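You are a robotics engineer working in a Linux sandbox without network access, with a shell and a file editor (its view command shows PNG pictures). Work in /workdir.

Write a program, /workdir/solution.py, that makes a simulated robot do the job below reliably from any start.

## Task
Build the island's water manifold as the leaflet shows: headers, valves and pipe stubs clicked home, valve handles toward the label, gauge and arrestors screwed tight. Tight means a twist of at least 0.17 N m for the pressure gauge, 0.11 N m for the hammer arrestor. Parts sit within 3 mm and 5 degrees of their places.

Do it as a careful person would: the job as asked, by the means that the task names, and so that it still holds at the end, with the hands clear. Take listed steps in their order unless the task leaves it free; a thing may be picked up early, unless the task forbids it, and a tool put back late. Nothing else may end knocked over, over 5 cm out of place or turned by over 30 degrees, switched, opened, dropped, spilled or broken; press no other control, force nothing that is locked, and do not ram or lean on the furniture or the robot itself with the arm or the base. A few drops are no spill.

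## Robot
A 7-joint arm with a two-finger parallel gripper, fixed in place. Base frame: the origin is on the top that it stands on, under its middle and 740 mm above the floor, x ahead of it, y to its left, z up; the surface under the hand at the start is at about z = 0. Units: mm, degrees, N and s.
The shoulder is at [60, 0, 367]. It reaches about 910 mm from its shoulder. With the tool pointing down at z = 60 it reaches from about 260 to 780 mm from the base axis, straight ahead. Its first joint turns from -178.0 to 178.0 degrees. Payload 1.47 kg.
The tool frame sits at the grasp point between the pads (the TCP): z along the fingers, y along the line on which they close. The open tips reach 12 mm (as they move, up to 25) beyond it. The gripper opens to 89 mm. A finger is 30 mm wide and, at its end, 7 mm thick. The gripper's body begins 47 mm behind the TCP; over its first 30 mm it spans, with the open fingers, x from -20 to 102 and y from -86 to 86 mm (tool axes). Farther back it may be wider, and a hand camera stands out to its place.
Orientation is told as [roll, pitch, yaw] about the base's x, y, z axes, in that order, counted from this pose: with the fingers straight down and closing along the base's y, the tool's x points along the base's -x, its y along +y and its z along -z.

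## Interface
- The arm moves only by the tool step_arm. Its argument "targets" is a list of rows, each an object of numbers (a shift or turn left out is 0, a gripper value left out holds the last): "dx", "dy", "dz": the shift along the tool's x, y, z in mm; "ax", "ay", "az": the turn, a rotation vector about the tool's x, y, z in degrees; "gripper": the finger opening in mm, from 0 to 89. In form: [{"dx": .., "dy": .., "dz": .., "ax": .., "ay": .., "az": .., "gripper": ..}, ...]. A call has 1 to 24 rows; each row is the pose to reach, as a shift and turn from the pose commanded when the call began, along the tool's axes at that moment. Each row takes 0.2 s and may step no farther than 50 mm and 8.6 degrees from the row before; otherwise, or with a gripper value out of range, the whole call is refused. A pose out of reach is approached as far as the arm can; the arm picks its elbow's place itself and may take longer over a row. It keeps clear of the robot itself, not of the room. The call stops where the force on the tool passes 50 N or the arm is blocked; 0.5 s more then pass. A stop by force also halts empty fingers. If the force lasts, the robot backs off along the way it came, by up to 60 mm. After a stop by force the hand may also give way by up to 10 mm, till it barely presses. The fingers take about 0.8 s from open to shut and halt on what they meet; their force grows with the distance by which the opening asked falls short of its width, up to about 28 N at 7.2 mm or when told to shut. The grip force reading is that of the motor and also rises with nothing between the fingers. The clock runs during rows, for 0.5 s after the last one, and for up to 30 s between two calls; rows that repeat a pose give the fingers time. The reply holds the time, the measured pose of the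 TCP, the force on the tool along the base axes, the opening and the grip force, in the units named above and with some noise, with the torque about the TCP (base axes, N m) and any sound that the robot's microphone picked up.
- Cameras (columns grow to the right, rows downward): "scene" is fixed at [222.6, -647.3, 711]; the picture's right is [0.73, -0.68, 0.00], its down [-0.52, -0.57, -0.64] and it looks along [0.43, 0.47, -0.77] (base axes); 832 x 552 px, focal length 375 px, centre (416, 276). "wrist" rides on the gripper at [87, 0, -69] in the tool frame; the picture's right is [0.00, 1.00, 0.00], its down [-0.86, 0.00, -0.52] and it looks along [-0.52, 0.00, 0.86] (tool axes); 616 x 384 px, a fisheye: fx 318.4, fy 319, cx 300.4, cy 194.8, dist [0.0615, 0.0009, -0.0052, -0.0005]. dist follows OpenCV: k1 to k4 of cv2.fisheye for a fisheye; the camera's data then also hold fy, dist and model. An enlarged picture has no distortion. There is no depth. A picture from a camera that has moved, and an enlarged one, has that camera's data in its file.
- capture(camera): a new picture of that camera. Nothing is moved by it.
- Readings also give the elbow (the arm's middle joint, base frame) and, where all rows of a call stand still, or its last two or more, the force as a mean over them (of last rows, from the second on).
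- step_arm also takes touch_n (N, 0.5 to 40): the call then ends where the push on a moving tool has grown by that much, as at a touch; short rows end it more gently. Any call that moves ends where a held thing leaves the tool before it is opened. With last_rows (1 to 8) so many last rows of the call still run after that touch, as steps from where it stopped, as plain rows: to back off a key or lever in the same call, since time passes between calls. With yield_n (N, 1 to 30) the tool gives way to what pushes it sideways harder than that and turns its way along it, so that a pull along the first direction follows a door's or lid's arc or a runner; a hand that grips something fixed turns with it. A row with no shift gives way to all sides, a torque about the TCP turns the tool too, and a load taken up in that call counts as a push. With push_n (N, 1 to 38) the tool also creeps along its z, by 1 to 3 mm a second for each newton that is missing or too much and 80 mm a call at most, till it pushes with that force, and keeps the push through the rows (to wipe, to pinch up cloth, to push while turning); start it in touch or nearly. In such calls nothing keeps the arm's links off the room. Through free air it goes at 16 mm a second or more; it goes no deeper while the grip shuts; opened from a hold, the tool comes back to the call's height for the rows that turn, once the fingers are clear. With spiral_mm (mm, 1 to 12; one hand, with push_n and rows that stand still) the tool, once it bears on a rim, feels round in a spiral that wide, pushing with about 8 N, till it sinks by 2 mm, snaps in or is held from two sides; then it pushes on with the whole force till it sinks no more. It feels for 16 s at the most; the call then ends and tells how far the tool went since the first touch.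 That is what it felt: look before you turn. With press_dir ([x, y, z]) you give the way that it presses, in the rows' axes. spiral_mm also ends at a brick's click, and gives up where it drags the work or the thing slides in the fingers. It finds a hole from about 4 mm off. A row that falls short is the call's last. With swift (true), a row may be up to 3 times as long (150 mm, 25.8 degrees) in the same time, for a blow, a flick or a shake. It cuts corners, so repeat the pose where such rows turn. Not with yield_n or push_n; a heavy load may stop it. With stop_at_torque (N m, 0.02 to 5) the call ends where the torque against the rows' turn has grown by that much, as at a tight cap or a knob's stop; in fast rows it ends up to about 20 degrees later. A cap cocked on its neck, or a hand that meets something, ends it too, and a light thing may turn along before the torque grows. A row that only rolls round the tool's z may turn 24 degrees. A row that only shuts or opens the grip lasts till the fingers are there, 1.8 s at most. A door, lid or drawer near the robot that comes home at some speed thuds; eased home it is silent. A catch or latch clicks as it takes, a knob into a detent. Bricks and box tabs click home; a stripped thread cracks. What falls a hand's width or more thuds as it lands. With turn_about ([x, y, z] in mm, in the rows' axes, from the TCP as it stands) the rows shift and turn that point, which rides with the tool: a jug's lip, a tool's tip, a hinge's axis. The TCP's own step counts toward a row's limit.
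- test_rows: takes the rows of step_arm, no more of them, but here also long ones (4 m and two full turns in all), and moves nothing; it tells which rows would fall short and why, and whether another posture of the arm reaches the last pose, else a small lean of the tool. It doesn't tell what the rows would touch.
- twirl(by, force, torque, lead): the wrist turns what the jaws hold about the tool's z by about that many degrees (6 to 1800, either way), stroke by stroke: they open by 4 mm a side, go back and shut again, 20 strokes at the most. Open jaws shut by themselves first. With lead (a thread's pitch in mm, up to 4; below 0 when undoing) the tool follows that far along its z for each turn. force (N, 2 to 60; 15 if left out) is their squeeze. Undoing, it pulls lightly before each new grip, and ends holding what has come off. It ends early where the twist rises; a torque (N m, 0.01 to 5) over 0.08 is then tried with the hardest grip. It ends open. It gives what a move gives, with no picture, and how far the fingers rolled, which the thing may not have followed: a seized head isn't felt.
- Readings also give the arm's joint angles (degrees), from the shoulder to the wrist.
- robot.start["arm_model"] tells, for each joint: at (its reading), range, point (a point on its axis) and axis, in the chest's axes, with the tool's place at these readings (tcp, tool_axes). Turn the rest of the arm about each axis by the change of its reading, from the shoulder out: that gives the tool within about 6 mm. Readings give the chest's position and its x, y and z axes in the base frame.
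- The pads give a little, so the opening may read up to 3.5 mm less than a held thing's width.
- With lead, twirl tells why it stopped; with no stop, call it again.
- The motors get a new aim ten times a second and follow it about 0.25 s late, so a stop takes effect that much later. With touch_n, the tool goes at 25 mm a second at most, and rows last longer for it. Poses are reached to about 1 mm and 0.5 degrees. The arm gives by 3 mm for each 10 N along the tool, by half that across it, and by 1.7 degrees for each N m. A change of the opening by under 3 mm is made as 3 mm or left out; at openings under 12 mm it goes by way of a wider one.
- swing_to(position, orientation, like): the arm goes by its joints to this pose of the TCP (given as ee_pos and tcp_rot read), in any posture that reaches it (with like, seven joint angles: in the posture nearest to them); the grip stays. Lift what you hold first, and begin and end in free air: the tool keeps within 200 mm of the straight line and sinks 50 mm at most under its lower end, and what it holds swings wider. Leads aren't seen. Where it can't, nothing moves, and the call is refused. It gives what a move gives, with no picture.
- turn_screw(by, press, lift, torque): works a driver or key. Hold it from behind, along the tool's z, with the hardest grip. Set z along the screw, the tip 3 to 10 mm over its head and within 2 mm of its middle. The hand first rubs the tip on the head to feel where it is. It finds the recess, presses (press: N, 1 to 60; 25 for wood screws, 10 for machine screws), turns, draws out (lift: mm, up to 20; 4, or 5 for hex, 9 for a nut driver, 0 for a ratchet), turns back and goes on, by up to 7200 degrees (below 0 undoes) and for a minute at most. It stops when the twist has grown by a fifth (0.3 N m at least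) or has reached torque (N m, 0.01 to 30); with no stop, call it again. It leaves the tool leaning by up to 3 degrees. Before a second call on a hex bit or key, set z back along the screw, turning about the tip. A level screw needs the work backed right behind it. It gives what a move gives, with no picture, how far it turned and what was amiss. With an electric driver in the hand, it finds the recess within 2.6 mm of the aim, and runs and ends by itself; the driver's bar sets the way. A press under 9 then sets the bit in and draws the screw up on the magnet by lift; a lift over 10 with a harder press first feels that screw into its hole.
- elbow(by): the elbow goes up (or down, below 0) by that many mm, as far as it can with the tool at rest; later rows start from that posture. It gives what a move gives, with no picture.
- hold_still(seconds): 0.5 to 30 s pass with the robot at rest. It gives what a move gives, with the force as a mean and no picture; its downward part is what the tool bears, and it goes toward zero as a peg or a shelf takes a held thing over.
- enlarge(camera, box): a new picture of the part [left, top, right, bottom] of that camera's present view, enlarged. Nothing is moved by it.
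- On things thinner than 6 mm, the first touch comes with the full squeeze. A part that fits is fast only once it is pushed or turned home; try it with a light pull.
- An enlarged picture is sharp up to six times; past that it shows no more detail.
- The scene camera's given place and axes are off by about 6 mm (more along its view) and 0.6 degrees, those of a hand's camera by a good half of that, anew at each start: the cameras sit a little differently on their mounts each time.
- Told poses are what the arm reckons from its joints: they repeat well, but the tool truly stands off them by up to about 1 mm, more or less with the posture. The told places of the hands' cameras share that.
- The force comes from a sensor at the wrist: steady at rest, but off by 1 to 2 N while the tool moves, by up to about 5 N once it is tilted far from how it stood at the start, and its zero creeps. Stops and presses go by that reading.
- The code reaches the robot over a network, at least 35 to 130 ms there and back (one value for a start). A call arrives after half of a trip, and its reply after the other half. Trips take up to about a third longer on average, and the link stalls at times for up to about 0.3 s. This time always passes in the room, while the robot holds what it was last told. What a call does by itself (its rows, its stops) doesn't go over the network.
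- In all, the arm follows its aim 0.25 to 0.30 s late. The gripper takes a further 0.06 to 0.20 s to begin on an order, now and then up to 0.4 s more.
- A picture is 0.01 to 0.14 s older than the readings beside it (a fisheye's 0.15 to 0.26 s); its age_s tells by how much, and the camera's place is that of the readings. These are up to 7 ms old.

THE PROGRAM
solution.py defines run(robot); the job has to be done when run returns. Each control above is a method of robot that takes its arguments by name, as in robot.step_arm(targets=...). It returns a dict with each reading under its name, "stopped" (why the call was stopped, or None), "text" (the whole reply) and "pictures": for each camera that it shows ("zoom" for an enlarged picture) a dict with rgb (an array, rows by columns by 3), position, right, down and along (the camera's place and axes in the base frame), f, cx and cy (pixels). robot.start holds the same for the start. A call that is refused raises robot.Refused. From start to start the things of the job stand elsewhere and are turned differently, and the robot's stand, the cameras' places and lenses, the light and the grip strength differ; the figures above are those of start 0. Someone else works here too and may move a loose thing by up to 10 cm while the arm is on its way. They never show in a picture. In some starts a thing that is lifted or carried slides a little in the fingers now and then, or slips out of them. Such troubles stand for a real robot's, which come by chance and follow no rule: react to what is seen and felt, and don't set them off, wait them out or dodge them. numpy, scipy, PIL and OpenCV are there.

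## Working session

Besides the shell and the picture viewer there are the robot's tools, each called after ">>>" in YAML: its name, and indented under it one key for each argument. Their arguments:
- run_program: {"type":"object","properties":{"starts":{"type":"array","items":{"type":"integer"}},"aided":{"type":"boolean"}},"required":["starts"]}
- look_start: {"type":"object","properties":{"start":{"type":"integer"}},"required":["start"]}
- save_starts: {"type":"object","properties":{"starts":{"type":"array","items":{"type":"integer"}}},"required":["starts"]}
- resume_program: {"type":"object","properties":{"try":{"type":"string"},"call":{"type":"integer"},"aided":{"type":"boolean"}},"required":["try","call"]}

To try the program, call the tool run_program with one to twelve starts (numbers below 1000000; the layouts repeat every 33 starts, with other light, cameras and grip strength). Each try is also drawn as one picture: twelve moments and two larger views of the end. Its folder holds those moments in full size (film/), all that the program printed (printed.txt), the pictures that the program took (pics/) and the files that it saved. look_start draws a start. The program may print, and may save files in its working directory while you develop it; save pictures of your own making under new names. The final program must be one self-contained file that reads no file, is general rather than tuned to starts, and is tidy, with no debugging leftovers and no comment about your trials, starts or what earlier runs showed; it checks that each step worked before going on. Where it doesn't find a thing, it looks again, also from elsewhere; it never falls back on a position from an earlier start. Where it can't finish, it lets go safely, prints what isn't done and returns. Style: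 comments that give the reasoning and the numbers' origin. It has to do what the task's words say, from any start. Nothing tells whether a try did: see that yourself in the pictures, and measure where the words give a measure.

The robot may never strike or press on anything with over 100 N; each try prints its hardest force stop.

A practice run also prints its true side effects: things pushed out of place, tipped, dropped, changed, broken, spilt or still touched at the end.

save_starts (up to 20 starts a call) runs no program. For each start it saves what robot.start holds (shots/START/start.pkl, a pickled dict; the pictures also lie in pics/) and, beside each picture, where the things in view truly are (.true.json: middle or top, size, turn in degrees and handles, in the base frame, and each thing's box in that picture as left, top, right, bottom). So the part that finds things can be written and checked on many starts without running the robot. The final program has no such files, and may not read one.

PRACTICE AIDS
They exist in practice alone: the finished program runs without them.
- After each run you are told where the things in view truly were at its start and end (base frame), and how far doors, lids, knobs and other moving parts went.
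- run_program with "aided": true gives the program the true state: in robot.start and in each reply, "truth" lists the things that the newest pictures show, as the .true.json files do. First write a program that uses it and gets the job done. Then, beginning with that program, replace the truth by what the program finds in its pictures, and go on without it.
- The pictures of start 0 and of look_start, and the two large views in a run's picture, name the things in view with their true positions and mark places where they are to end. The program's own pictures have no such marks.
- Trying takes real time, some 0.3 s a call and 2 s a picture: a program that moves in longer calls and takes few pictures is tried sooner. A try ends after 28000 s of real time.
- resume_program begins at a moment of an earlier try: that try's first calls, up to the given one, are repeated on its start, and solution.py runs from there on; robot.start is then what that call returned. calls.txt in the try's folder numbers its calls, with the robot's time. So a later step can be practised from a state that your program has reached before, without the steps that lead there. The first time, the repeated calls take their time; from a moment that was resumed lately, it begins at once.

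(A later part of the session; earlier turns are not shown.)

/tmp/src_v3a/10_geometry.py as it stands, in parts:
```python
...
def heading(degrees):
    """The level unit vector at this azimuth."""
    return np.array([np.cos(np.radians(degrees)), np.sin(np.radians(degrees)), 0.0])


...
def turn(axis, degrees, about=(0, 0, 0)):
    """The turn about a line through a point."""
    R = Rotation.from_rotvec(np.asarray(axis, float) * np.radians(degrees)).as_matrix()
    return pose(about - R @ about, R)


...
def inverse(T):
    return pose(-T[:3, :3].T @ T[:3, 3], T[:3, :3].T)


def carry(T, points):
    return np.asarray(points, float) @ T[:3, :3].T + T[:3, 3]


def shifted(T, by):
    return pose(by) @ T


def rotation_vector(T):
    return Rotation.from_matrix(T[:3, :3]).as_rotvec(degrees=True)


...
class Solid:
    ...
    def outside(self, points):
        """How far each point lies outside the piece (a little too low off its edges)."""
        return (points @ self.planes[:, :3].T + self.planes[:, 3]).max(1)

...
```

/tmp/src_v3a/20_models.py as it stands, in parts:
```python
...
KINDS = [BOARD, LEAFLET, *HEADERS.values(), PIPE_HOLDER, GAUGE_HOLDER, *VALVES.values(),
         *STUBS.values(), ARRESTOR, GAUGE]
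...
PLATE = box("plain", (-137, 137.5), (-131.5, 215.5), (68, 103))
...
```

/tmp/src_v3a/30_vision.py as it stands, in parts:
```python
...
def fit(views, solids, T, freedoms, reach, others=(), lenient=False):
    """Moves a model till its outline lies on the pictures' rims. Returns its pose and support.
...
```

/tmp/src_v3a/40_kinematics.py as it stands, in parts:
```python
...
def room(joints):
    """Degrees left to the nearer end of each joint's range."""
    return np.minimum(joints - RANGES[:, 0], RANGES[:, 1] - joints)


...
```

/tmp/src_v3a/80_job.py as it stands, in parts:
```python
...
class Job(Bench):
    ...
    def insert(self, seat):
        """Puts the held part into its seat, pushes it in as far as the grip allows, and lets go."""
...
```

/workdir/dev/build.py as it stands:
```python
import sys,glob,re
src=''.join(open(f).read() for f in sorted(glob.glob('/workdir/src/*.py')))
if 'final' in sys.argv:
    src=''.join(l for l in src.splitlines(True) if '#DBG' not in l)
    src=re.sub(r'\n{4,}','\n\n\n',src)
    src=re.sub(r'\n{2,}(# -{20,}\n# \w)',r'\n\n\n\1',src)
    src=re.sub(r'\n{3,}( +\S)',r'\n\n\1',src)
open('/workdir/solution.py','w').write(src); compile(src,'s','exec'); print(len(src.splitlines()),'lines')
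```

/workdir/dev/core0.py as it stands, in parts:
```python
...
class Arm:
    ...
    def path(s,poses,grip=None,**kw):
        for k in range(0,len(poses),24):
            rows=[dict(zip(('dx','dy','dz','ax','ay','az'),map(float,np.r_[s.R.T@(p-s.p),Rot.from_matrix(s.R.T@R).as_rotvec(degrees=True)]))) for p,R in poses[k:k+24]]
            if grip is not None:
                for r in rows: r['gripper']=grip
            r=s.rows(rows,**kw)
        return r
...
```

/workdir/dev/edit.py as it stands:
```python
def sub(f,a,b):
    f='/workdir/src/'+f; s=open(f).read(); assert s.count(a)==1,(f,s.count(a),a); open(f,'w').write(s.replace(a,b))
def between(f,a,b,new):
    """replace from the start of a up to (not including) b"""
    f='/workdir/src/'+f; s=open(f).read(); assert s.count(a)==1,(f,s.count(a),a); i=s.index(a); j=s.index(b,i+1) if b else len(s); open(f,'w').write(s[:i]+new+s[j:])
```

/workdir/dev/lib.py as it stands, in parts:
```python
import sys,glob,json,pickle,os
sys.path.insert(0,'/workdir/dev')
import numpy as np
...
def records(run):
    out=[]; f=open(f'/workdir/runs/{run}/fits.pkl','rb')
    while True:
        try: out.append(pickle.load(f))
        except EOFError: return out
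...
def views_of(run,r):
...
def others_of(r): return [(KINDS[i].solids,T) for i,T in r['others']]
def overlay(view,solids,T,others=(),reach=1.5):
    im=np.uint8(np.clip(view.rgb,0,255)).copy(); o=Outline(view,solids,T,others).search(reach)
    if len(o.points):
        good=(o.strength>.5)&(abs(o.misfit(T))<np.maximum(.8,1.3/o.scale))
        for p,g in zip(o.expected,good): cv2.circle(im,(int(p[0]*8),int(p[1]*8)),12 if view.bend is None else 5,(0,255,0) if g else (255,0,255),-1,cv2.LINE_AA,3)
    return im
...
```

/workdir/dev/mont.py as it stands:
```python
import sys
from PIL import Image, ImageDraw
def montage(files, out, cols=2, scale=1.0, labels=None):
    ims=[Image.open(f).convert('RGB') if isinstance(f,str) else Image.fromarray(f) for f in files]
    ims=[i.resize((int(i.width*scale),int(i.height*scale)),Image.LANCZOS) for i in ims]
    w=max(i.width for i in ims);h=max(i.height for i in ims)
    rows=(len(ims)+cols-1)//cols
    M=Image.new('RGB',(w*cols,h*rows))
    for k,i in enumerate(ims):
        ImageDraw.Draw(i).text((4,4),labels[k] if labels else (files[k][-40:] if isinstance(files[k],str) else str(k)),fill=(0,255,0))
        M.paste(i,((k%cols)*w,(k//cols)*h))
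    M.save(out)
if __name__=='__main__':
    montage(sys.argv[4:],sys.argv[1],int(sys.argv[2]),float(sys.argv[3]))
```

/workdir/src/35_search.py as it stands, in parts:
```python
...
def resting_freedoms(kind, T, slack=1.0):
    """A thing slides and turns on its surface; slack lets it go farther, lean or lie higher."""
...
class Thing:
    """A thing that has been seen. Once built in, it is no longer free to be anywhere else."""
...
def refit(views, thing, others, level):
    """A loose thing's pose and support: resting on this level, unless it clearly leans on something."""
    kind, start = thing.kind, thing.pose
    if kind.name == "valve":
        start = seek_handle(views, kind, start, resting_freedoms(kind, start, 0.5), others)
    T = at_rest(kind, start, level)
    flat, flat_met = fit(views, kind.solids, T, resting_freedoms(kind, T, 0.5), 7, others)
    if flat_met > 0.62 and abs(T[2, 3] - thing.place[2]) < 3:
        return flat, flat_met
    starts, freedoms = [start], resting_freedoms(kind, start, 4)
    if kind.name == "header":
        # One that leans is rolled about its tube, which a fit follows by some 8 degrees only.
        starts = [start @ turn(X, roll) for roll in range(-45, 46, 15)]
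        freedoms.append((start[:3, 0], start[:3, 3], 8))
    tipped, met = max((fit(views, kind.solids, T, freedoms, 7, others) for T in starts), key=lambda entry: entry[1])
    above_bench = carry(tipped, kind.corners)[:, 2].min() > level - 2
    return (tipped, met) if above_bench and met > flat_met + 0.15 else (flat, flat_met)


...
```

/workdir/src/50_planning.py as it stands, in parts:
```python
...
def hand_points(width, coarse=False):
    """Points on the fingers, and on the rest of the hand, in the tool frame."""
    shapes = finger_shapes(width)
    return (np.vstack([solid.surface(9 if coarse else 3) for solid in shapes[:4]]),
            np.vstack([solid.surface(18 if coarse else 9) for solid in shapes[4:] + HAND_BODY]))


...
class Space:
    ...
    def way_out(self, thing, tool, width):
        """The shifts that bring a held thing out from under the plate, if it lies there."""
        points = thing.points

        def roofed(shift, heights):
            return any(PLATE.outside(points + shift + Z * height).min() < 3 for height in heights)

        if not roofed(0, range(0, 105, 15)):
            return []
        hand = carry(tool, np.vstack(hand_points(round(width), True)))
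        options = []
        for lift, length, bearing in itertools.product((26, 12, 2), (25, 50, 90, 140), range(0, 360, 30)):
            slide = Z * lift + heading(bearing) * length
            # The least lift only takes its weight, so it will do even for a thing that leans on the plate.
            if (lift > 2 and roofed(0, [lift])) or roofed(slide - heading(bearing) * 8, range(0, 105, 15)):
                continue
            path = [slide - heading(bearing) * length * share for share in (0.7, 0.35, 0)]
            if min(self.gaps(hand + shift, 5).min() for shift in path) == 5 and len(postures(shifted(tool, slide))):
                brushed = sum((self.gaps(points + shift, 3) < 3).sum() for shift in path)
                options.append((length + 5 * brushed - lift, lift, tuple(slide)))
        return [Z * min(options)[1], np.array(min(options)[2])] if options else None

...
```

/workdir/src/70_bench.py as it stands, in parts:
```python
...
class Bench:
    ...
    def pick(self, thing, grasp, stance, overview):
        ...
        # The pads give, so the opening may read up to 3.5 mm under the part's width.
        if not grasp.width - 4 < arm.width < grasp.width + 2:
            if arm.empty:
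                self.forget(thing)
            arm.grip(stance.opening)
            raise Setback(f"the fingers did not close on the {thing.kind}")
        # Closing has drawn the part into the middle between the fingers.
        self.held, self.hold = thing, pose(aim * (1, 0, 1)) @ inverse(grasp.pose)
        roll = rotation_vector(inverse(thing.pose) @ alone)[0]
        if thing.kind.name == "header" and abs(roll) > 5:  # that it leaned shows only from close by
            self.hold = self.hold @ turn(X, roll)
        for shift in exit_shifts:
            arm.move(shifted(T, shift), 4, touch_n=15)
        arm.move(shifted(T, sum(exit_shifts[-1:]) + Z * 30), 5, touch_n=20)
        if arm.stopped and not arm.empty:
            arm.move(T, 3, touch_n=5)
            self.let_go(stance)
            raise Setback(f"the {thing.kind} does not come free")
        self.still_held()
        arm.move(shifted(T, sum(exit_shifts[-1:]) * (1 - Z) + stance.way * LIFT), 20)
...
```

```bash
cd /workdir && cat > /tmp/o.py <<'E'
from lib import *
run='062_start144477'
R=[r for r in records(run) if r['tag']=='confirm' and KINDS[r['kind']].name=='header' and r['t']>680]
ims=[]
for r in R:
    V=views_of(run,r); k=KINDS[r['kind']]; out=[]
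    for roll in (0,-15,15,-30,30,-45,45,-60,60):
        S=r['T']@turn(X,roll)
        T,met=fit(V,k.solids,S,resting_freedoms(k,S,4)+[(S[:3,0],S[:3,3],8)],7,others_of(r))
        out.append(f"{met:.2f}@{rotation_vector(inverse(r['T'])@T)[0]:.0f}z{carry(T,k.corners)[:,2].min():.0f}")
    print(r['t'],round(r['met'],2),r['T'][:3,0].round(1),r['T'][:3,2].round(1),out)
    ims.append(cv2.resize(overlay(V[0],k.solids,r['fitted'],others_of(r)),(520,420)))
Image.fromarray(np.vstack([np.hstack(ims[:3]),np.hstack(ims[-3:])])).save('/tmp/s.png')
E
dev/py /tmp/o.py
```

```text
686.6 0.54 [ 0. -1.  0.] [1. 0. 0.] ['0.77@12z-5', '0.58@-1z-1', '0.77@13z-5', '0.58@-20z-6', '0.76@14z-6', '0.59@-24z-7', '0.76@18z-7', '0.70@-75z-21', '0.52@55z-10']
724.2 0.39 [-0. -1.  0.] [ 1. -0.  0.] ['0.72@12z-3', '0.69@10z-2', '0.71@12z-3', '0.47@-29z-7', '0.71@12z-3', '0.38@-54z-19', '0.70@12z-3', '0.58@-76z-24', '0.43@56z-10']
740.7 0.59 [ 0. -1.  0.] [1. 0. 0.] ['0.82@12z-5', '0.60@-1z-2', '0.82@12z-5', '0.60@-11z-5', '0.81@13z-5', '0.57@-21z-7', '0.79@14z-6', '0.69@-75z-21', '0.63@28z-8']
778.1 0.38 [ 0. -1.  0.] [1. 0. 0.] ['0.71@12z-3', '0.70@11z-2', '0.70@12z-3', '0.44@-27z-7', '0.70@12z-3', '0.41@-48z-17', '0.72@12z-3', '0.59@-76z-24', '0.43@56z-10']
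794.6 0.65 [ 0. -1.  0.] [1. 0. 0.] ['0.80@12z-5', '0.67@-4z-2', '0.79@12z-5', '0.61@-13z-5', '0.79@12z-5', '0.63@-21z-7', '0.79@13z-5', '0.73@-77z-21', '0.67@28z-8']
830.4 0.38 [ 0. -1.  0.] [1. 0. 0.] ['0.71@11z-3', '0.55@5z-2', '0.70@12z-3', '0.40@-28z-7', '0.70@12z-4', '0.42@-62z-21', '0.67@13z-5', '0.55@-76z-24', '0.39@52z-10']
849.0 0.58 [ 0. -1.  0.] [-0.  0.  1.] ['0.60@7z-4', '0.58@-6z-4', '0.59@8z-4', '0.52@-40z-9', '0.57@8z-4', '0.76@-77z-4', '0.55@9z-4', '0.74@-77z-4', '0.36@58z-9']
860.5 0.39 [ 0. -1.  0.] [-0.  0.  1.] ['0.47@7z-3', '0.37@-5z-2', '0.45@10z-4', '0.40@-33z-8', '0.45@11z-5', '0.46@-63z-6', '0.38@17z-5', '0.72@-78z-1', '0.29@48z-8']
```

View /tmp/s.png

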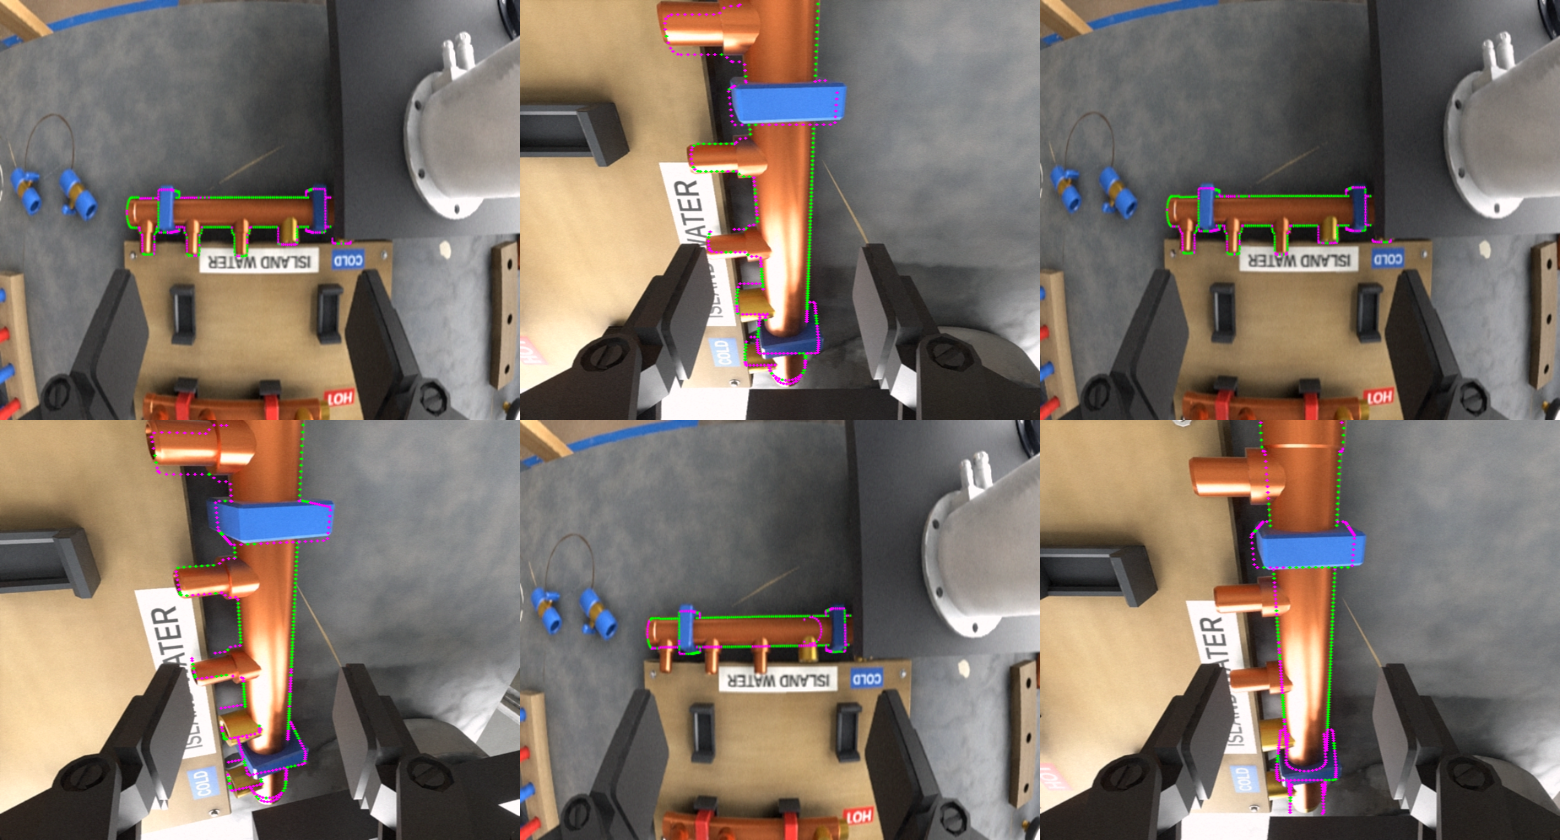

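```bash
cd /workdir && grep -n "def at_rest" -A12 src/*.py | cut -d- -f3- ; grep -n "def gaps" -B2 -A16 src/50_planning.py | head -60 | cut -d- -f2-; cat > /tmp/e.py <<'E'
import sys; sys.path.insert(0,'/workdir/dev')
from edit import *
sub('35_search.py','''        # One that leans is rolled about its tube, which a fit follows by some 8 degrees only.
        starts = [start @ turn(X, roll) for roll in range(-45, 46, 15)]
        freedoms.append((start[:3, 0], start[:3, 3], 8))
''','''        # One that leans is rolled about its tube and stands on an edge. A fit follows that by some 6 degrees.
        rolled = [start @ turn(X, roll) for roll in range(-48, 49, 12)]
        starts += [shifted(T, Z * (level - carry(T, kind.corners)[:, 2].min())) for T in rolled]
        freedoms.append((start[:3, 0], start[:3, 3], 6))
''')
between('50_planning.py','''        def roofed(shift, heights):''','''            path = [slide''','''        def room(shifts):
            return min(PLATE.outside(points + shift).min() for shift in shifts)

        upward = np.outer(range(0, 105, 15), Z)
        if room(upward) >= 3:
            return []
        least = min(3, room([0]) - 0.5)  # a thing that leans on the plate must only come no closer
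        hand = carry(tool, np.vstack(hand_points(round(width), True)))
        options = []
        for lift, length, bearing in itertools.product((26, 12, 2), (25, 50, 90, 140), range(0, 360, 30)):
            slide = Z * lift + heading(bearing) * length
            if room(upward + slide - heading(bearing) * 8) < 3 or room(np.linspace(Z * lift, slide, 12)) < least:
                continue
''')
E
python3 /tmp/e.py && sed -n 275,298p src/50_planning.py && cat > /tmp/o3.py <<'E'
from lib import *
import time
for run in ('061_start144477','062_start144477'):
  for r in [r for r in records(run) if r['tag']=='confirm' and KINDS[r['kind']].name=='header' and r['met']<0.62]:
    V=views_of(run,r); k=KINDS[r['kind']]; t0=time.time()
    T,met=refit(V,Thing(k,r['T']),others_of(r),18 if r['T'][2,3]>50 else 0)
    print(r['t'],len(V),round(r['met'],2),'->',round(met,2),rotation_vector(inverse(r['T'])@T).round(),(T-r['T'])[:3,3].round(1),round(carry(T,k.corners)[:,2].min(),1),round(time.time()-t0,1))
E
dev/py /tmp/o3.py
```

```text
src/35_search.py:266:def at_rest(kind, T, level):
    """The pose nearest to T in which the thing rests on a surface at this height."""
    def unlike(rest):
        tipped = abs(rest[2, 2] - T[2, 2]) if kind.round else angle_between(rest[2, :3], T[2, :3]) / 57
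        return tipped + abs(level + rest[2, 3] - T[2, 3]) / 100

    rest = min(kind.rests + [rest @ END_OVER_END for rest in kind.rests if kind.two_ended], key=unlike)
    lengthwise = 2 if abs(rest[2, 2]) < 0.9 else 0
    yaw = azimuth(T[:3, lengthwise]) - azimuth(rest[:3, lengthwise])
    return pose((*T[:2, 3], level)) @ turn(Z, yaw) @ rest


def rim_length(views, solids, T, others, lenient=False):
        self.known = {}

60:    def gaps(self, points, limit):
        """Each point's distance from all but the bench, up to the limit."""
        gaps = np.minimum(self.tree.query(points, distance_upper_bound=limit)[0], limit)
        if self.board is not None:
            gaps = np.minimum(gaps, SIDE_LIMIT - np.abs((points - self.board[:3, 3]) @ self.board[:3, 0]))
        return gaps

    def arm_gaps(self, joints, held):
        """For rows of joint angles: the arm's distance from all else, and from these points of the hand."""
        frames = forward(joints)
        centres = np.stack([frames[k, :, :3, :3] @ centre + frames[k, :, :3, 3] for k, centre, _ in ARM_BALLS], 1)
        radii = np.array([radius for _, _, radius in ARM_BALLS])
        gaps = (np.minimum(self.gaps(centres, 130), centres[..., 2] - self.floor) - radii).min(1)
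        upper_arm = SHOULDER + np.linspace(0, 1, 5)[:, None] * (frames[1, :, None, :3, 3] - SHOULDER)
        links = np.concatenate([upper_arm, centres[:, 1:4]], 1) - frames[0, :, None, :3, 3]
        own = cKDTree(held).query(links @ frames[0, :, :3, :3])[0].min(1) - 58
        ends = SHOULDER + HOUSING @ about(2, -np.radians(np.atleast_2d(joints)[:, 0]))
-
        held = np.vstack(hand_points(round(width), True) + (load,))

301:        def gaps(joints):
            tools = forward(joints)[0]
            points = held @ tools[:, :3, :3].transpose(0, 2, 1) + tools[:, None, :3, 3]
            hand = np.minimum(self.gaps(points, 40), points[..., 2] - self.floor).min(1)
            return np.minimum(hand, self.arm_gaps(joints, held) + 15)

        @functools.cache
        def risk(a, b):
            steps = np.linspace(a, b, int(np.abs(np.subtract(a, b)).max() / 3) + 2)
            # A swing is fast and blind. It keeps 12 mm clear, and less only near an end that has less.
            from_ends = np.linalg.norm(forward(steps)[0, :, None, :3, 3] - forward([start, end])[0, :, :3, 3], axis=2)
            room, least = gaps(steps), np.minimum(12, (at_ends + 0.03 * from_ends).min(1))
            return 60 * (ramp(room, 40, 10) ** 2).sum() if (room > least).all() else np.inf

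        def length(path):
            return np.abs(np.diff(path, axis=0)).max(1).sum() + 20 * len(path)

    def way_out(self, thing, tool, width):
        """The shifts that bring a held thing out from under the plate, if it lies there."""
        points = thing.points

        def room(shifts):
            return min(PLATE.outside(points + shift).min() for shift in shifts)

        upward = np.outer(range(0, 105, 15), Z)
        if room(upward) >= 3:
            return []
        least = min(3, room([0]) - 0.5)  # a thing that leans on the plate must only come no closer
        hand = carry(tool, np.vstack(hand_points(round(width), True)))
        options = []
        for lift, length, bearing in itertools.product((26, 12, 2), (25, 50, 90, 140), range(0, 360, 30)):
            slide = Z * lift + heading(bearing) * length
            if room(upward + slide - heading(bearing) * 8) < 3 or room(np.linspace(Z * lift, slide, 12)) < least:
                continue
            path = [slide - heading(bearing) * length * share for share in (0.7, 0.35, 0)]
            if min(self.gaps(hand + shift, 5).min() for shift in path) == 5 and len(postures(shifted(tool, slide))):
                brushed = sum((self.gaps(points + shift, 3) < 3).sum() for shift in path)
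                options.append((length + 5 * brushed - lift, lift, tuple(slide)))
        return [Z * min(options)[1], np.array(min(options)[2])] if options else None

    def route(self, start, end, width, load):
279.0 1 0.6 -> 0.6 [ 0.  0. -0.] [-0.6  1.4 -0. ] 18.0 1.1
320.1 1 0.42 -> 0.58 [-20.  -0.  -0.] [ 2.3 -0.7 -0.4] 17.2 1.1
378.9 1 0.46 -> 0.82 [17.  1.  0.] [ 0.  -1.5  0.2] 18.0 1.0
448.6 1 0.43 -> 0.86 [17.  1. -0.] [ 0.7 -0.1 -0.1] 17.7 1.1
569.7 1 0.5 -> 0.86 [15.  0.  0.] [ 0.2 -1.4  0.3] 18.0 1.0
623.6 1 0.49 -> 0.88 [15.  1. -1.] [-0.4  0.3 -0.5] 17.3 1.0
735.9 1 0.45 -> 0.87 [14.  1. -0.] [-0.7 -1.   0.1] 17.8 1.0
278.7 1 0.61 -> 0.61 [ 0.  0. -0.] [-0.6  1.1 -0. ] 18.0 1.1
319.7 1 0.56 -> 0.56 [-20.  -0.  -0.] [ 2.1 -0.6 -0.5] 16.8 1.1
319.7 2 0.62 -> 0.62 [ 4. -0.  0.] [-1.3  0.3  0.7] 16.6 2.0
470.4 1 0.59 -> 0.59 [-19.  -0.  -0.] [ 1.6 -0.7 -0.3] 16.9 1.1
534.9 1 0.58 -> 0.43 [-0. -0. -1.] [ 1.2 -1.8  0. ] 18.0 1.1
534.9 2 0.48 -> 0.48 [17.  0.  0.] [-0.9  1.1  0.1] 17.8 2.0
678.3 1 0.05 -> 0.05 [12.  0.  0.] [-0.8 -0.1 -0.4] 18.0 1.1
686.6 1 0.54 -> 0.79 [12.  0.  0.] [1.1 0.5 4.1] 0.1 1.0
724.2 1 0.39 -> 0.76 [12. -0.  0.] [0.5 1.9 3.7] -0.2 1.1
740.7 1 0.59 -> 0.59 [-0.  0.  0.] [-0.  -0.2 -0.1] -0.1 1.0
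778.1 1 0.38 -> 0.75 [12.  0.  0.] [0.3 1.8 3.5] -0.3 1.1
830.4 1 0.38 -> 0.73 [11. -0. -0.] [0.8 0.6 4.6] 0.5 1.1
849.0 1 0.58 -> 0.58 [-0.  0. -0.] [-0.1 -0.  -0. ] -0.0 1.0
860.5 1 0.39 -> 0.39 [ 0.  0. -0.] [-0.1  1.8  0. ] -0.0 1.1
```

```bash
cd /workdir && cat > /tmp/e.py <<'E'
import sys; sys.path.insert(0,'/workdir/dev')
from edit import *
sub('70_bench.py','''        roll = rotation_vector(inverse(thing.pose) @ alone)[0]
        if thing.kind.name == "header" and abs(roll) > 5:  # that it leaned shows only from close by
            self.hold = self.hold @ turn(X, roll)
''','''        lean = inverse(thing.pose) @ alone
        if thing.kind.name == "header" and abs(rotation_vector(lean)[0]) > 5:  # its roll shows best from close by
            self.hold = self.hold @ lean
''')
E
python3 /tmp/e.py && python3 dev/build.py
```

```text
2764 lines
```

>>> resume_program:
  try: "057_start144477"
  call: 154

```text
start 144477: the program ran to its end; ended at 817 s after 231 calls; force stops 0; side effects: none; picture: runs/063_start144477/film.png
truly, at the start (base frame, mm): cold header middle [292.0, 40.0, 31.0], turned -5.0 degrees; hot header middle [294.0, 130.0, 31.0], turned 7.0 degrees; hammer arrestor middle [451.0, 80.0, 12.0], turned -178.0 degrees; hammer arrestor middle [153.0, 270.0, 13.0], turned 147.0 degrees; pressure gauge middle [411.0, 277.0, 26.0], turned -61.0 degrees; blue valve middle [85.0, -573.0, 13.0], turned -40.0 degrees; blue valve middle [103.0, -473.0, 13.0], turned 141.0 degrees; blue valve middle [407.0, -719.0, 13.0], turned -94.0 degrees; red valve middle [493.0, -538.0, 13.0], turned 18.0 degrees; red valve middle [336.0, -460.0, 13.0], turned -152.0 degrees; blue pipe stub middle [220.0, -625.0, 48.0],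 turned -90.0 degrees; blue pipe stub middle [320.0, -625.0, 48.0], turned -90.0 degrees; blue pipe stub middle [420.0, -625.0, 48.0], turned -90.0 degrees; red pipe stub middle [270.0, -625.0, 48.0], turned -90.0 degrees; red pipe stub middle [370.0, -625.0, 48.0], turned -90.0 degrees
truly, at the end (base frame, mm): cold header middle [215.0, -204.0, 52.0], turned -90.0 degrees; hot header middle [315.0, -240.0, 52.0], turned -90.0 degrees; hammer arrestor middle [451.0, 80.0, 12.0], turned -178.0 degrees; hammer arrestor middle [153.0, 270.0, 13.0], turned 147.0 degrees; pressure gauge middle [411.0, 277.0, 26.0], turned -61.0 degrees; blue valve middle [85.0, -573.0, 13.0], turned -40.0 degrees; blue valve middle [103.0, -473.0, 13.0], turned 141.0 degrees; blue valve middle [407.0, -719.0, 13.0], turned -94.0 degrees; red valve middle [493.0, -538.0, 13.0], turned 18.0 degrees; red valve middle [336.0, -460.0, 13.0], turned -152.0 degrees; blue pipe stub middle [220.0, -625.0, 48.0], turned -90.0 degrees; blue pipe stub middle [320.0, -625.0, 48.0], turned -90.0 degrees; blue pipe stub middle [420.0, -625.0, 48.0], turned -90.0 degrees; red pipe stub middle [270.0, -625.0, 48.0], turned -90.0 degrees; red pipe stub middle [370.0, -625.0, 48.0], turned -90.0 degrees; manifold leaflet middle [529.0, -237.0, 133.0], turned -96.0 degrees
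True 5.5
```

```bash
cd /workdir; grep -v candidate runs/063_start144477/log.txt | cut -c1-200 | head -90
```

```text
width 88.90 False [ 278.2 -102.9  156. ]
lost sight of blue header [ 278.2 -102.9  156. ]
found blue header 1 of 1 [ 169. -230.   59.]
plan blue header [ 169.  -228.9   59. ] None t 278.70
  layover (np.float64(9.3), array([554. , 200.8,  19.8]))
  pick blue header [ 169.3 -229.4   59.8] alone d=[ 2.2 -0.6 -0.3] r=[  2.6 -19.7   0.4] both d=[ 0.3 -0.5  0.9] r=[  1.4 -15.    0. ]
  gripped 28.50 of 28.40 aim [-0.5  0.3 -0. ] F [0.6 0.7 2. ] tilt 52.01 open 34
   ! 333.60 step_arm {'touch_n': 15} {'stopped': 'stopped in row 4: the force on the tool changed by as much as was asked; the commanded pos'}
   ! 335.10 step_arm {'touch_n': 20} {'stopped': 'stopped in row 4: the force on the tool changed by as much as was asked; the commanded pos'}
SETBACK blue header the blue header does not come free t 341.00
plan blue header [ 169.4 -227.8   59. ] None t 350.10
  layover (np.float64(9.9), array([554. , 200.8,  19.8]))
  pick blue header [ 169.6 -227.7   59. ] alone d=[0. 0. 0.] r=[0. 0. 0.] both d=[0.2 0.1 0.1] r=[-0.1 -0.  -0.1]
  gripped 28.50 of 28.40 aim [ 0.1 -0.1 -0.1] F [-0.7  0.6  0. ] tilt 52.01 open 34
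   ! 398.60 step_arm {'touch_n': 15} {'stopped': 'stopped in row 3: the force on the tool changed by as much as was asked; the commanded pos'}
   ! 399.80 step_arm {'touch_n': 20} {'stopped': 'stopped in row 3: the force on the tool changed by as much as was asked; the commanded pos'}
SETBACK blue header the blue header does not come free t 405.80
plan blue header [ 170. -228.   59.] None t 414.80
  layover (np.float64(10.2), array([554. , 200.8,  19.8]))
  pick blue header [ 172.  -231.9   59. ] alone d=[ 2.  -3.9  0. ] r=[-0.1 -0.   0.9] both d=[ 2.  -3.9  0. ] r=[-0.1 -0.   0.9]
  gripped 28.10 of 28.40 aim [ 0.6 -0.  -0.1] F [-0.8  0.5 -0.1] tilt 52.01 open 34
   ! 461.50 step_arm {'touch_n': 15} {'stopped': 'stopped in row 4: the force on the tool changed by as much as was asked; the commanded pos'}
   ! 462.80 step_arm {'touch_n': 20} {'stopped': 'stopped in row 3: the force on the tool changed by as much as was asked; the commanded pos'}
   ! 463.90 step_arm {'touch_n': 5} {'stopped': 'stopped in row 2: the force on the tool changed by as much as was asked; the commanded pos'}
SETBACK blue header the blue header does not come free t 469.10
plan blue header [ 171.  -228.6   59. ] None t 478.00
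  layover (np.float64(9.6), array([554. , 200.8,  19.8]))
lost sight of blue header [ 171.  -228.6   59. ]
SETBACK blue header the blue header is no longer where it was t 513.40
found blue header 1 of 1 [ 168. -209.   59.]
plan blue header [ 167.7 -209.1   59. ] None t 530.10
  layover (np.float64(9.0), array([  13.4, -338.6,   19.8]))
  pick blue header [ 167.7 -210.2   62.3] alone d=[-1.2 -0.9  2.5] r=[ 2.2 -8.2 -0.3] both d=[-0.  -1.1  3.3] r=[ 1.9 -7.9  0. ]
  gripped 28.50 of 28.40 aim [0.1 0.1 0.1] F [-1.9  0.4  4.4] tilt 51.99 open 34
   ! 584.90 step_arm {'touch_n': 15} {'stopped': 'stopped in row 4: the force on the tool changed by as much as was asked; the commanded pos'}
   ! 586.10 step_arm {'touch_n': 20} {'stopped': 'stopped in row 4: the force on the tool changed by as much as was asked; the commanded pos'}
   ! 587.10 step_arm {'touch_n': 5} {'stopped': 'stopped in row 1: the force on the tool changed by as much as was asked; the commanded pos'}
SETBACK blue header the blue header does not come free t 592.90
plan blue header [ 166.1 -210.2   59. ] None t 602.20
  layover (np.float64(9.1), array([  13.4, -338.6,   19.8]))
  pick blue header [ 166.5 -213.6   59.1] alone d=[ 0.4 -3.3  0. ] r=[-0.2 -0.   0.3] both d=[ 0.4 -3.3  0. ] r=[-0.2 -0.   0.3]
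  gripped 28.50 of 28.40 aim [-0.1  0.1 -0.3] F [-0.5  0.4  0.2] tilt 51.99 open 34
  hold blue header still 6.83 0.10 d=[-0.1 -0.1 -0.1] r=[ 0.1  0.1 -0.1]
  hold blue header slid 98.25 0.73 d=[ -8.7   4.1 -10.8] r=[ 14.   -3.4 -11.4]
  set down blue header [  28.8 -292.8   38.5] short by -1.37 [-0.7  0.3 -4.4]
plan blue header [  13.2 -337.5   19.8] 4.15 t 701.00
  pick blue header [  14.2 -337.8   19.9] alone d=[ 1.5 -0.5 -0. ] r=[ 0.1 -0.   0. ] both d=[ 1.  -0.3  0.1] r=[ 0.2 -0.   0.1]
  gripped 28.10 of 28.40 aim [-0.3 -0.2 -0.5] F [0.6 0.8 2.4] tilt 37.99 open 34
  sight board 0.73 d=[1.  0.4 0.1] r=[0. 0. 0.]
  hold blue header still 46.83 0.09 d=[ 0.  -0.5 -0.2] r=[-0.1 -0.4 -0.2]
  hold blue header slid 412.01 0.74 d=[ 9.7 -0.4 -7.9] r=[ -8.6  -3.7 -10.1]
  insert blue header of 21 [0. 0.] F [ 0.2  0.1 -0. ] [-0.5  0.3 12.5] d=[-0.5  0.3 12.5] r=[-0.1  0.1 -0.3] tilt 49.49
  pushed d=[0.2 0.2 1.9] r=[-0.1 -0.6 -0.3] [-0.5 -1.9 23.2] 0
   ! 790.30 step_arm {'touch_n': 4} {'stopped': 'stopped in row 19: the force on the tool changed by as much as was asked; the commanded po'}
  touch d=[ 0.2 -0.3  2. ] r=[-0.1  0.2  0.1] [0.1 0.1 0.7] tilt 0.00 w 0.00
   ! 795.50 step_arm  {'heard': 'snap'}
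  pressed d=[-0.   0.3  0.8] r=[-0.5 -0.1  0.1] [-2.9  2.7 28.9] 1
  measure blue header 1 0.90 d=[ 0.6 -0.1  0.4] r=[-0.   0.2  0.2]
  measure blue header 2 0.84 d=[ 0.5 -0.1  0.1] r=[ 0.1 -0.   0.2]
DONE blue header t 813.90 cpu 254.35
END t 817.30 cpu 254.50 MB 234
```

View /workdir/runs/063_start144477/film.png

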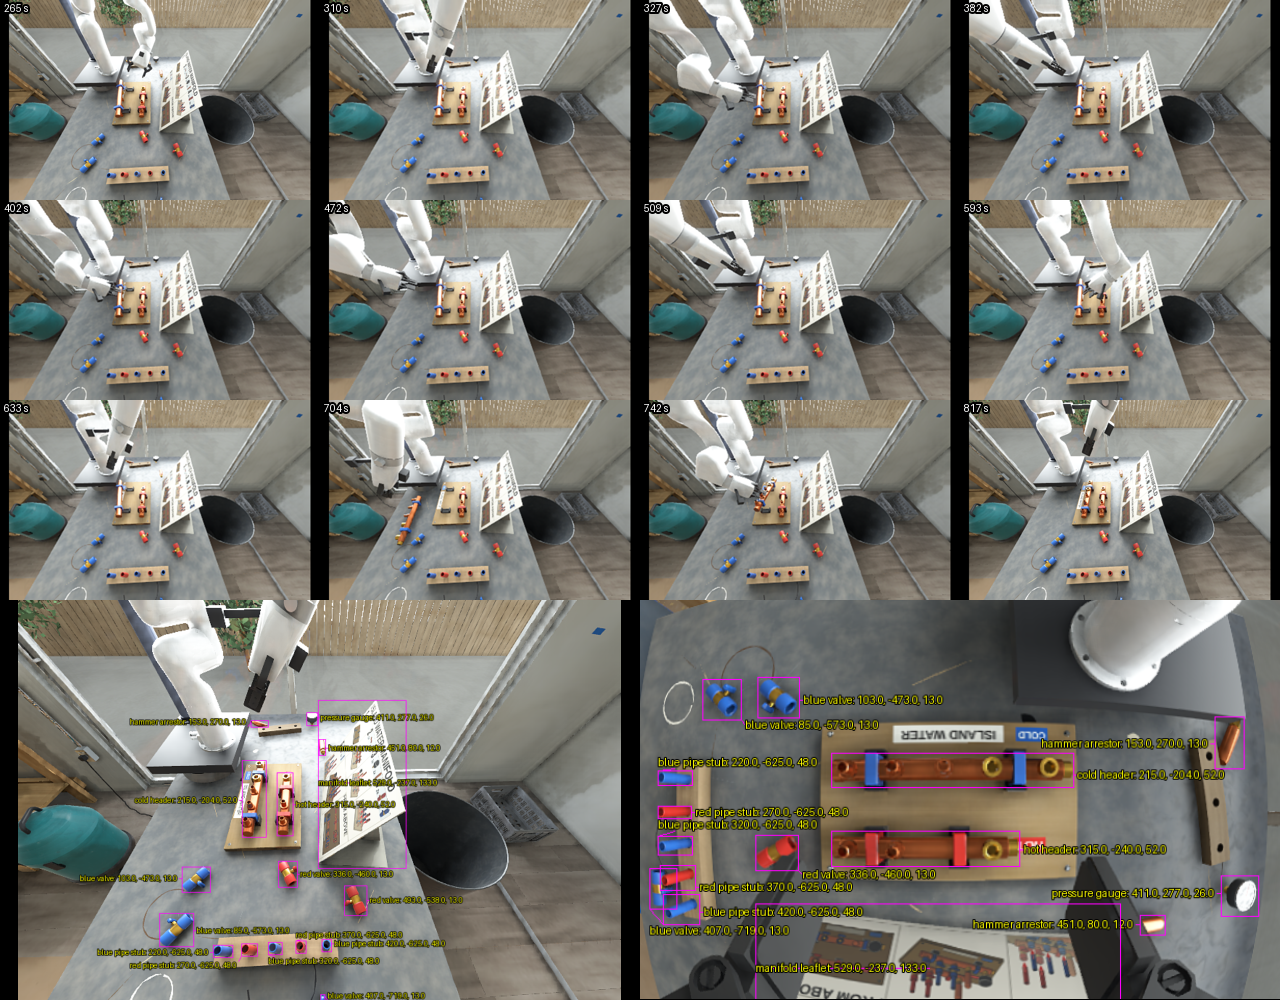

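```bash
cd /workdir && awk '($1>=329 && $1<=337)||($1>=394 && $1<=401)||($1>=457 && $1<=464)||($1>=580 && $1<=588)||($1>=640 && $1<=662)' runs/063_start144477/trace.txt | cut -c1-150; sed -n 75,140p src/60_arm.py
```

```text
330.30 step_arm 13 {'touch_n': 5} [ 155.2 -250.1   72.6] e [ 0.3 -0.5  0.2] F [-0.3  0.5  0.1] M [-4. -1. -6.] w 33.40 q [-103   22    2  152   66   5
331.50 step_arm 1  [ 155.7 -249.1   73.2] e [0.8 0.5 0.8] F [0.6 0.7 2. ] M [-24. -12.  11.] w 28.50 q [-103   22    2  153   66   53  -84] 
332.30 step_arm 1 {'touch_n': 15} [ 155.7 -249.1   73.3] e [ 0.8  0.5 -1.1] F [ 1.7  1.9 -2.8] M [-35. -13.  10.] w 28.50 q [-103   22    2  153   66 
333.60 step_arm 24 {'touch_n': 15} [ 155.6 -249.4   73.2] e [ 0.4 93.4 -0.8] F [-0.7  0.9 -0.2] M [ -7. -29.  20.] w 28.50 q [-103   23    2  152   65
335.10 step_arm 24 {'touch_n': 20} [ 155.4 -249.7   73.2] e [  0.4 115.8 -25.8] F [-0.5  0.7 -0.2] M [-4. -5. 43.] w 28.50 q [-102   22    1  152   65
335.90 step_arm 1 {'touch_n': 5} [ 155.4 -249.2   73.4] e [0.5 0.4 1. ] F [2.  0.1 0. ] M [-42. -16.  57.] w 28.50 q [-102   22    1  153   67   53  -
336.90 step_arm 1  [ 154.  -249.3   73.1] e [-0.9  0.3  0.7] F [ 0.1  0.3 -0.1] M [-1. -4. -3.] w 33.80 q [-103   22    1  153   67   53  -84] 
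395.60 step_arm 13 {'touch_n': 5} [ 146.6 -189.6   72.3] e [-0.   0.1 -0.1] F [-0.7  0.4 -0.1] M [-2. -6. -5.] w 33.80 q [-111   19    5  162   65   5
396.60 step_arm 1  [ 146.5 -189.7   72.3] e [-0.1 -0.  -0.1] F [-0.7  0.6  0. ] M [-25.  -8.   6.] w 28.50 q [-111   19    5  162   65   50  -90] 
397.40 step_arm 1 {'touch_n': 15} [ 146.5 -189.7   72.3] e [-0.1 -0.  -2.1] F [-2.   0.3 -9.5] M [-28. -11.  10.] w 28.50 q [-111   19    5  162   65 
398.60 step_arm 23 {'touch_n': 15} [ 146.7 -189.8   72.6] e [-44.9  77.8  -1.8] F [-1.7  0.3 -0.1] M [-17.   6.  26.] w 28.50 q [-111   19    5  162  
399.80 step_arm 20 {'touch_n': 20} [ 147.3 -190.    73.7] e [-44.3  77.6 -30.7] F [-1.7  0.8  0. ] M [-13.   4.  16.] w 28.10 q [-110   18    5  162  
400.60 step_arm 1 {'touch_n': 5} [ 147.1 -189.8   73.5] e [ 0.5 -0.1  1.1] F [ 1.8 -2.2 -0.2] M [-6. -7. 30.] w 28.10 q [-111   19    4  162   65   51
458.20 step_arm 13 {'touch_n': 5} [ 148.3 -193.7   72.3] e [-0.   0.6 -0.1] F [-0.5  0.4 -0.2] M [-2. -5. -6.] w 33.40 q [-110   19    5  161   64   5
459.40 step_arm 1  [ 148.2 -193.7   72.3] e [-0.1  0.6 -0.1] F [-0.8  0.5 -0.1] M [-8. -2.  1.] w 28.10 q [-110   19    5  161   64   51  -89] 
460.20 step_arm 1 {'touch_n': 15} [ 148.2 -193.7   72.3] e [-0.1  0.6 -2.1] F [-1.9  0.2 -9.6] M [-10.  -5.   1.] w 28.10 q [-110   19    5  161   64 
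461.50 step_arm 7 {'touch_n': 15} [ 149.  -193.6   73.2] e [-24.3   0.7  -1.2] F [-1.4  0.4 -0.2] M [-4. 15. -9.] w 28.10 q [-109   18    5  161   65 
462.80 step_arm 8 {'touch_n': 20} [ 149.7 -194.2   76. ] e [-23.6   0.1 -28.4] F [-0.6  0.   3.7] M [ 22.  -5. -18.] w 28.10 q [-109   18    4  161   
463.90 step_arm 2 {'touch_n': 5} [ 149.5 -194.1   75.5] e [1.2 0.2 3.1] F [-1.3  0.4 -0.3] M [ 45. -24. -38.] w 27.70 q [-109   19    4  161   64   52
581.80 step_arm 13 {'touch_n': 5} [ 191.  -248.    72.4] e [ 0.1  0.1 -0. ] F [-0.4  0.3  0.1] M [-3. -4.  2.] w 33.40 q [-30  30  -7 137 -37  60  76]
582.70 step_arm 1  [ 189.9 -248.4   73.9] e [-1.  -0.3  1.5] F [-1.9  0.4  4.4] M [ 3.  7. 10.] w 28.50 q [-30  29  -7 137 -37  61  76] 
583.50 step_arm 1 {'touch_n': 15} [ 189.9 -248.4   73.8] e [-1.  -0.3 -0.6] F [-2.9 -0.3  3.8] M [28. 30. 13.] w 28.50 q [-30  29  -7 137 -37  61  76]
584.90 step_arm 7 {'touch_n': 15} [ 189.9 -248.3   73.8] e [-22.7 -12.7  -0.6] F [ 0.   0.  -0.1] M [ 2. 36.  6.] w 28.50 q [-30  30  -7 137 -37  61  
586.10 step_arm 9 {'touch_n': 20} [ 189.9 -248.2   74.2] e [-22.7 -12.6 -30.2] F [-0.3 -0.5  0.1] M [ 46. -13.  23.] w 28.50 q [-30  29  -7 138 -37  6
587.10 step_arm 1 {'touch_n': 5} [ 189.9 -248.2   74.2] e [-1.  -0.1  1.8] F [ 0.   0.4 -0.4] M [-20.  19.   4.] w 28.50 q [-30  29  -7 138 -37  60  7
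640.90 swing_to   [ 235.2 -235.1  216.4] e [ 0.4 -0.1 -0.4] F [-0.4  0.4  0.2] M [-4. -6.  5.] w 50.20 q [-29   5  -4 135 -26  79 -24] 
642.50 swing_to   [ 240.2 -238.9  192. ] e [ 0.4 -0.9 -0.1] F [-0.5  0.5  0. ] M [-3. -4.  6.] w 50.20 q [-30  12  -1 133 -28  78 -66] 
644.10 swing_to   [ 243.9 -240.1  166.1] e [ 0.7 -0.3  0.2] F [-0.5  0.7  0.1] M [-5. -6.  8.] w 50.20 q [ -30   18   -1  132  -30   77 -109] 
645.10 swing_to   [ 243.4 -240.3  115. ] e [-0.3 -0.3 -0.5] F [-0.6  0.9 -0.3] M [-9. -2. 10.] w 50.20 q [ -30   26   -1  130  -32   71 -106] 
646.10 hold_still   [ 243.4 -240.4  115.1] e [-0.3 -0.4 -0.4] F [-0.5  0.6  0.2] M [-4. -5.  7.] w 50.20 q [ -30   26   -1  130  -32   71 -106] 
647.80 step_arm 1  [ 243.4 -240.4  115.1] e [-0.3 -0.4 -0.4] F [-0.5  0.6  0.1] M [-4. -6.  6.] w 33.80 q [ -30   26   -1  130  -32   71 -106] 
649.90 step_arm 8 {'touch_n': 6} [ 214.3 -247.7   92.1] e [-0.4 -0.  -0. ] F [-0.4  0.5  0.1] M [-4. -4.  7.] w 33.80 q [ -32   28   -3  134  -35   66
653.10 step_arm 13 {'touch_n': 5} [ 189.4 -251.4   72.3] e [-0.3  0.1 -0.1] F [-0.3  0.3  0.2] M [-2. -5.  4.] w 33.80 q [ -33   30   -5  137  -38   6
654.10 step_arm 1  [ 189.9 -251.5   72.2] e [ 0.2 -0.  -0.2] F [-0.5  0.4  0.2] M [ -8. -10.   3.] w 28.50 q [ -33   30   -5  137  -38   61 -103] 
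654.90 step_arm 1 {'touch_n': 15} [ 189.7 -251.2   73.4] e [-0.   0.3 -1. ] F [-0.1  0.4 -4. ] M [-18. -11.   5.] w 28.50 q [ -33   29   -5  137  -38 
656.90 step_arm 7 {'touch_n': 15} [ 210.7 -242.5   75.2] e [-0.7 -3.5  0.8] F [-2.  -8.   1.2] M [50. 17. 86.] w 28.10 q [ -31   30   -3  135  -36   6
658.70 step_arm 6 {'touch_n': 20} [ 212.3 -235.   103.4] e [ 0.9  4.  -1. ] F [ 0.4  1.1 -7. ] M [-59. -38.  -9.] w 27.70 q [ -31   24   -3  137  -34 
659.90 step_arm 3  [ 265.3 -230.5  115.3] e [-0.6  0.2 -0.2] F [-0.6  0.4 -4.4] M [-16. -16.   6.] w 27.70 q [ -28   28    0  127  -30   74 -106] 
        self.call("hold_still", self.aim, seconds=0.5)

    def grip(self, width):
        self.call("step_arm", self.aim, targets=[{"gripper": float(np.clip(width, 0, 89))}])

    def step(self, ways, **options):
        """Runs rows, each given as a pose in the frame of the commanded one."""
        rows = [dict(zip(("dx", "dy", "dz", "ax", "ay", "az"), np.r_[way[:3, 3], rotation_vector(way)].tolist()))
                for way in ways]
        self.call("step_arm", self.aim @ ways[-1], targets=rows, **options)

    def move(self, T, step=30, **options):
        """Goes straight to T in rows of this length; ends early where the robot stops the call."""
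        while True:
            way, before = inverse(self.aim) @ T, self.tool
            count = int(max(np.linalg.norm(way[:3, 3]) / step, np.linalg.norm(rotation_vector(way)) / 6)) + 1
            self.step([blend(np.eye(4), way, (i + 1) / count) for i in range(min(count, 24))], **options)
            if count <= 24 or self.stopped or self.miss(before) < 2:
                return

    def shift(self, by, step=30, **options):
        self.move(shifted(self.aim, by), step, **options)

    def settle(self, T):
        """Goes to a pose in free air near things, feeling its way."""
        for _ in range(3):
            self.move(T, 5, touch_n=6)
            if self.miss(T) < 1.3:
                return
        if self.miss(T) > 3:
            raise Setback("the hand was held up on its way")

    def roll(self, angle, step, sink=0.0, **options):
        """Turns the tool about its own axis, in rows of this many degrees."""
        count = int(abs(angle) / step) + 1
        shares = np.arange(1, count + 1) / count
        self.step([pose(Z * sink * share) @ turn(Z, angle * share) for share in shares], **options)

    def load(self, change, bend):
        """Changes the force on a tool that is in touch, and offsets the bending by this much push.

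        The arm gives by 0.3 mm/N along the tool and half that across it. A push down also bends
        it away from the shoulder, by a measured 0.12 mm/N.
        """
        axes, outward = self.tool[:3, :3], unit((self.tool[:3, 3] - SHOULDER) * (1, 1, 0))
        self.shift(-axes @ ((0.15, 0.15, 0.3) * (axes.T @ change)) - 0.12 * bend * outward, 1.5)

    def bear_down(self, unloaded, limit, lowest):
        """Pushes straight down ever harder, till a snap, this force or this height of the tool.

        The tool gives way to what pushes it aside, so it follows a chamfer into its hole. Returns
        the height at which it first met resistance.
        """
        snaps, held, bent, met = self.snaps, 0, 0, lowest
        for _ in range(18):
            push = self.force - unloaded
            note("  push", push, "over lowest", self.tool[2, 3] - lowest, self.tool[:2, 3], to="fits.txt")  #DBG
            held += push[2] > limit - 4
            met = max(met, self.tool[2, 3]) if push[2] > 4 else met
            if self.snaps > snaps or held > 2 or self.tool[2, 3] < lowest:
                break
            more = min(8, limit - push[2])
            expected = push[2] + more * (push[2] > 2)
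            self.load(np.r_[-0.8 * push[:2], more], expected - bent)
            bent = expected
            if self.stopped:
```

```bash
cd /workdir && sed -n 38,62p src/70_bench.py; sed -n 25,74p src/60_arm.py; grep -n "def swing" -A26 src/60_arm.py | cut -d- -f2-
```

```text
    def travel(self, joints, opening=89):
        """Swings to a posture. Empty fingers go no wider than the opening for which there is room there."""
        arm = self.arm
        opening = max(20, min(opening, arm.width))
        if not self.held and abs(arm.width - opening) > 3:
            arm.grip(opening)
        load = carry(self.hold, self.held.kind.points[::4]) if self.held else np.zeros((0, 3))
        route = self.space().route(arm.joints, joints, arm.width, load)
        if route is None:
            raise NoWay("no clear way for the arm")
        arm.follow(route, self.held is not None)

    def go_and_look(self, point, distance, radius=None, **wishes):
        """A view of a point from above; of all round it, unless a radius is given."""
        arm, space = self.arm, self.space()
        for further in (0, 70, 150):
            for joints in itertools.islice(space.lookouts(point, distance + further, arm.joints, **wishes), 2):
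                with contextlib.suppress(NoWay):
                    self.travel(joints)
                    if arm.width < 85:
                        arm.grip(89)
                    return arm.look(point, radius) if radius else arm.look()
        raise Setback("no place to look from")

    # ----- finding things -----
    def look(self, carrier, hiders, point=None, radius=None):
        """The whole picture, or an enlarged one of what lies within the radius of a point."""
        if point is None:
            return self.view(self.robot.capture(camera=self.name)["pictures"][self.name], carrier, hiders)
        # The camera rides on its carrier, so the first picture's lens serves for any pose.
        lens, point = self.lens, carry(self.lens.carrier @ inverse(self.mount) @ inverse(carrier), point)
        half = np.clip(lens.focal[0] * np.arctan(radius / np.linalg.norm(point - lens.eye)), 40, lens.size[1] / 2)
        middle = np.clip(lens.pixels(point), half, lens.size - half)
        reply = self.robot.enlarge(camera=self.name, box=np.r_[middle - half, middle + half].astype(int).tolist())
        _N[2] = reply.get("truth")  #DBG
        return self.view(reply["pictures"]["zoom"], carrier, hiders)


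class Arm:
    """The robot's controls in terms of poses, with the latest readings."""

    def __init__(self, robot):
        self.robot, self.snaps = robot, 0
        self.read(robot.start)
        self.aim = self.tool  # the pose last commanded, from which rows count
        self.wrist = Camera(robot, "wrist", self.tool)
        self.scene = Camera(robot, "scene", pose(robot.start["pictures"]["scene"]["position"]))

    def read(self, reply):
        turned = Rotation.from_euler("xyz", reply["tcp_rot"], degrees=True).as_matrix()
        self.tool = pose(reply["ee_pos"], turned) @ FINGERS_DOWN
        self.joints = np.array(reply["joint angles"], float)
        self.force = np.array(reply.get("mean force") or reply["force"], float)
        self.torque, self.width = np.array(reply["torque"], float), reply["width"]
        self.stopped = reply.get("stopped")
        self.snaps += "snap" in str(reply.get("heard"))

    def call(self, control, aim, **arguments):
        reply = getattr(self.robot, control)(**arguments)
        self.read(reply)
        trace(self, control, arguments, reply, aim)  #DBG
        # Each landing is off by some 0.4 mm of its own. Farther off, the reading is the better guide.
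        self.aim = aim if self.miss(aim) < 1.3 and not self.stopped else self.tool

    def miss(self, T):
        """How far the tool is from T, in mm; a degree counts as 2 mm."""
        way = inverse(self.tool) @ T
        return max(np.linalg.norm(way[:3, 3]), 2 * np.linalg.norm(rotation_vector(way)))

    @property
    def empty(self):
        """Whether shut fingers hold nothing: on the thinnest part, a stub, they read 12 mm and more."""
        return self.width < 9

    def rest(self):
```

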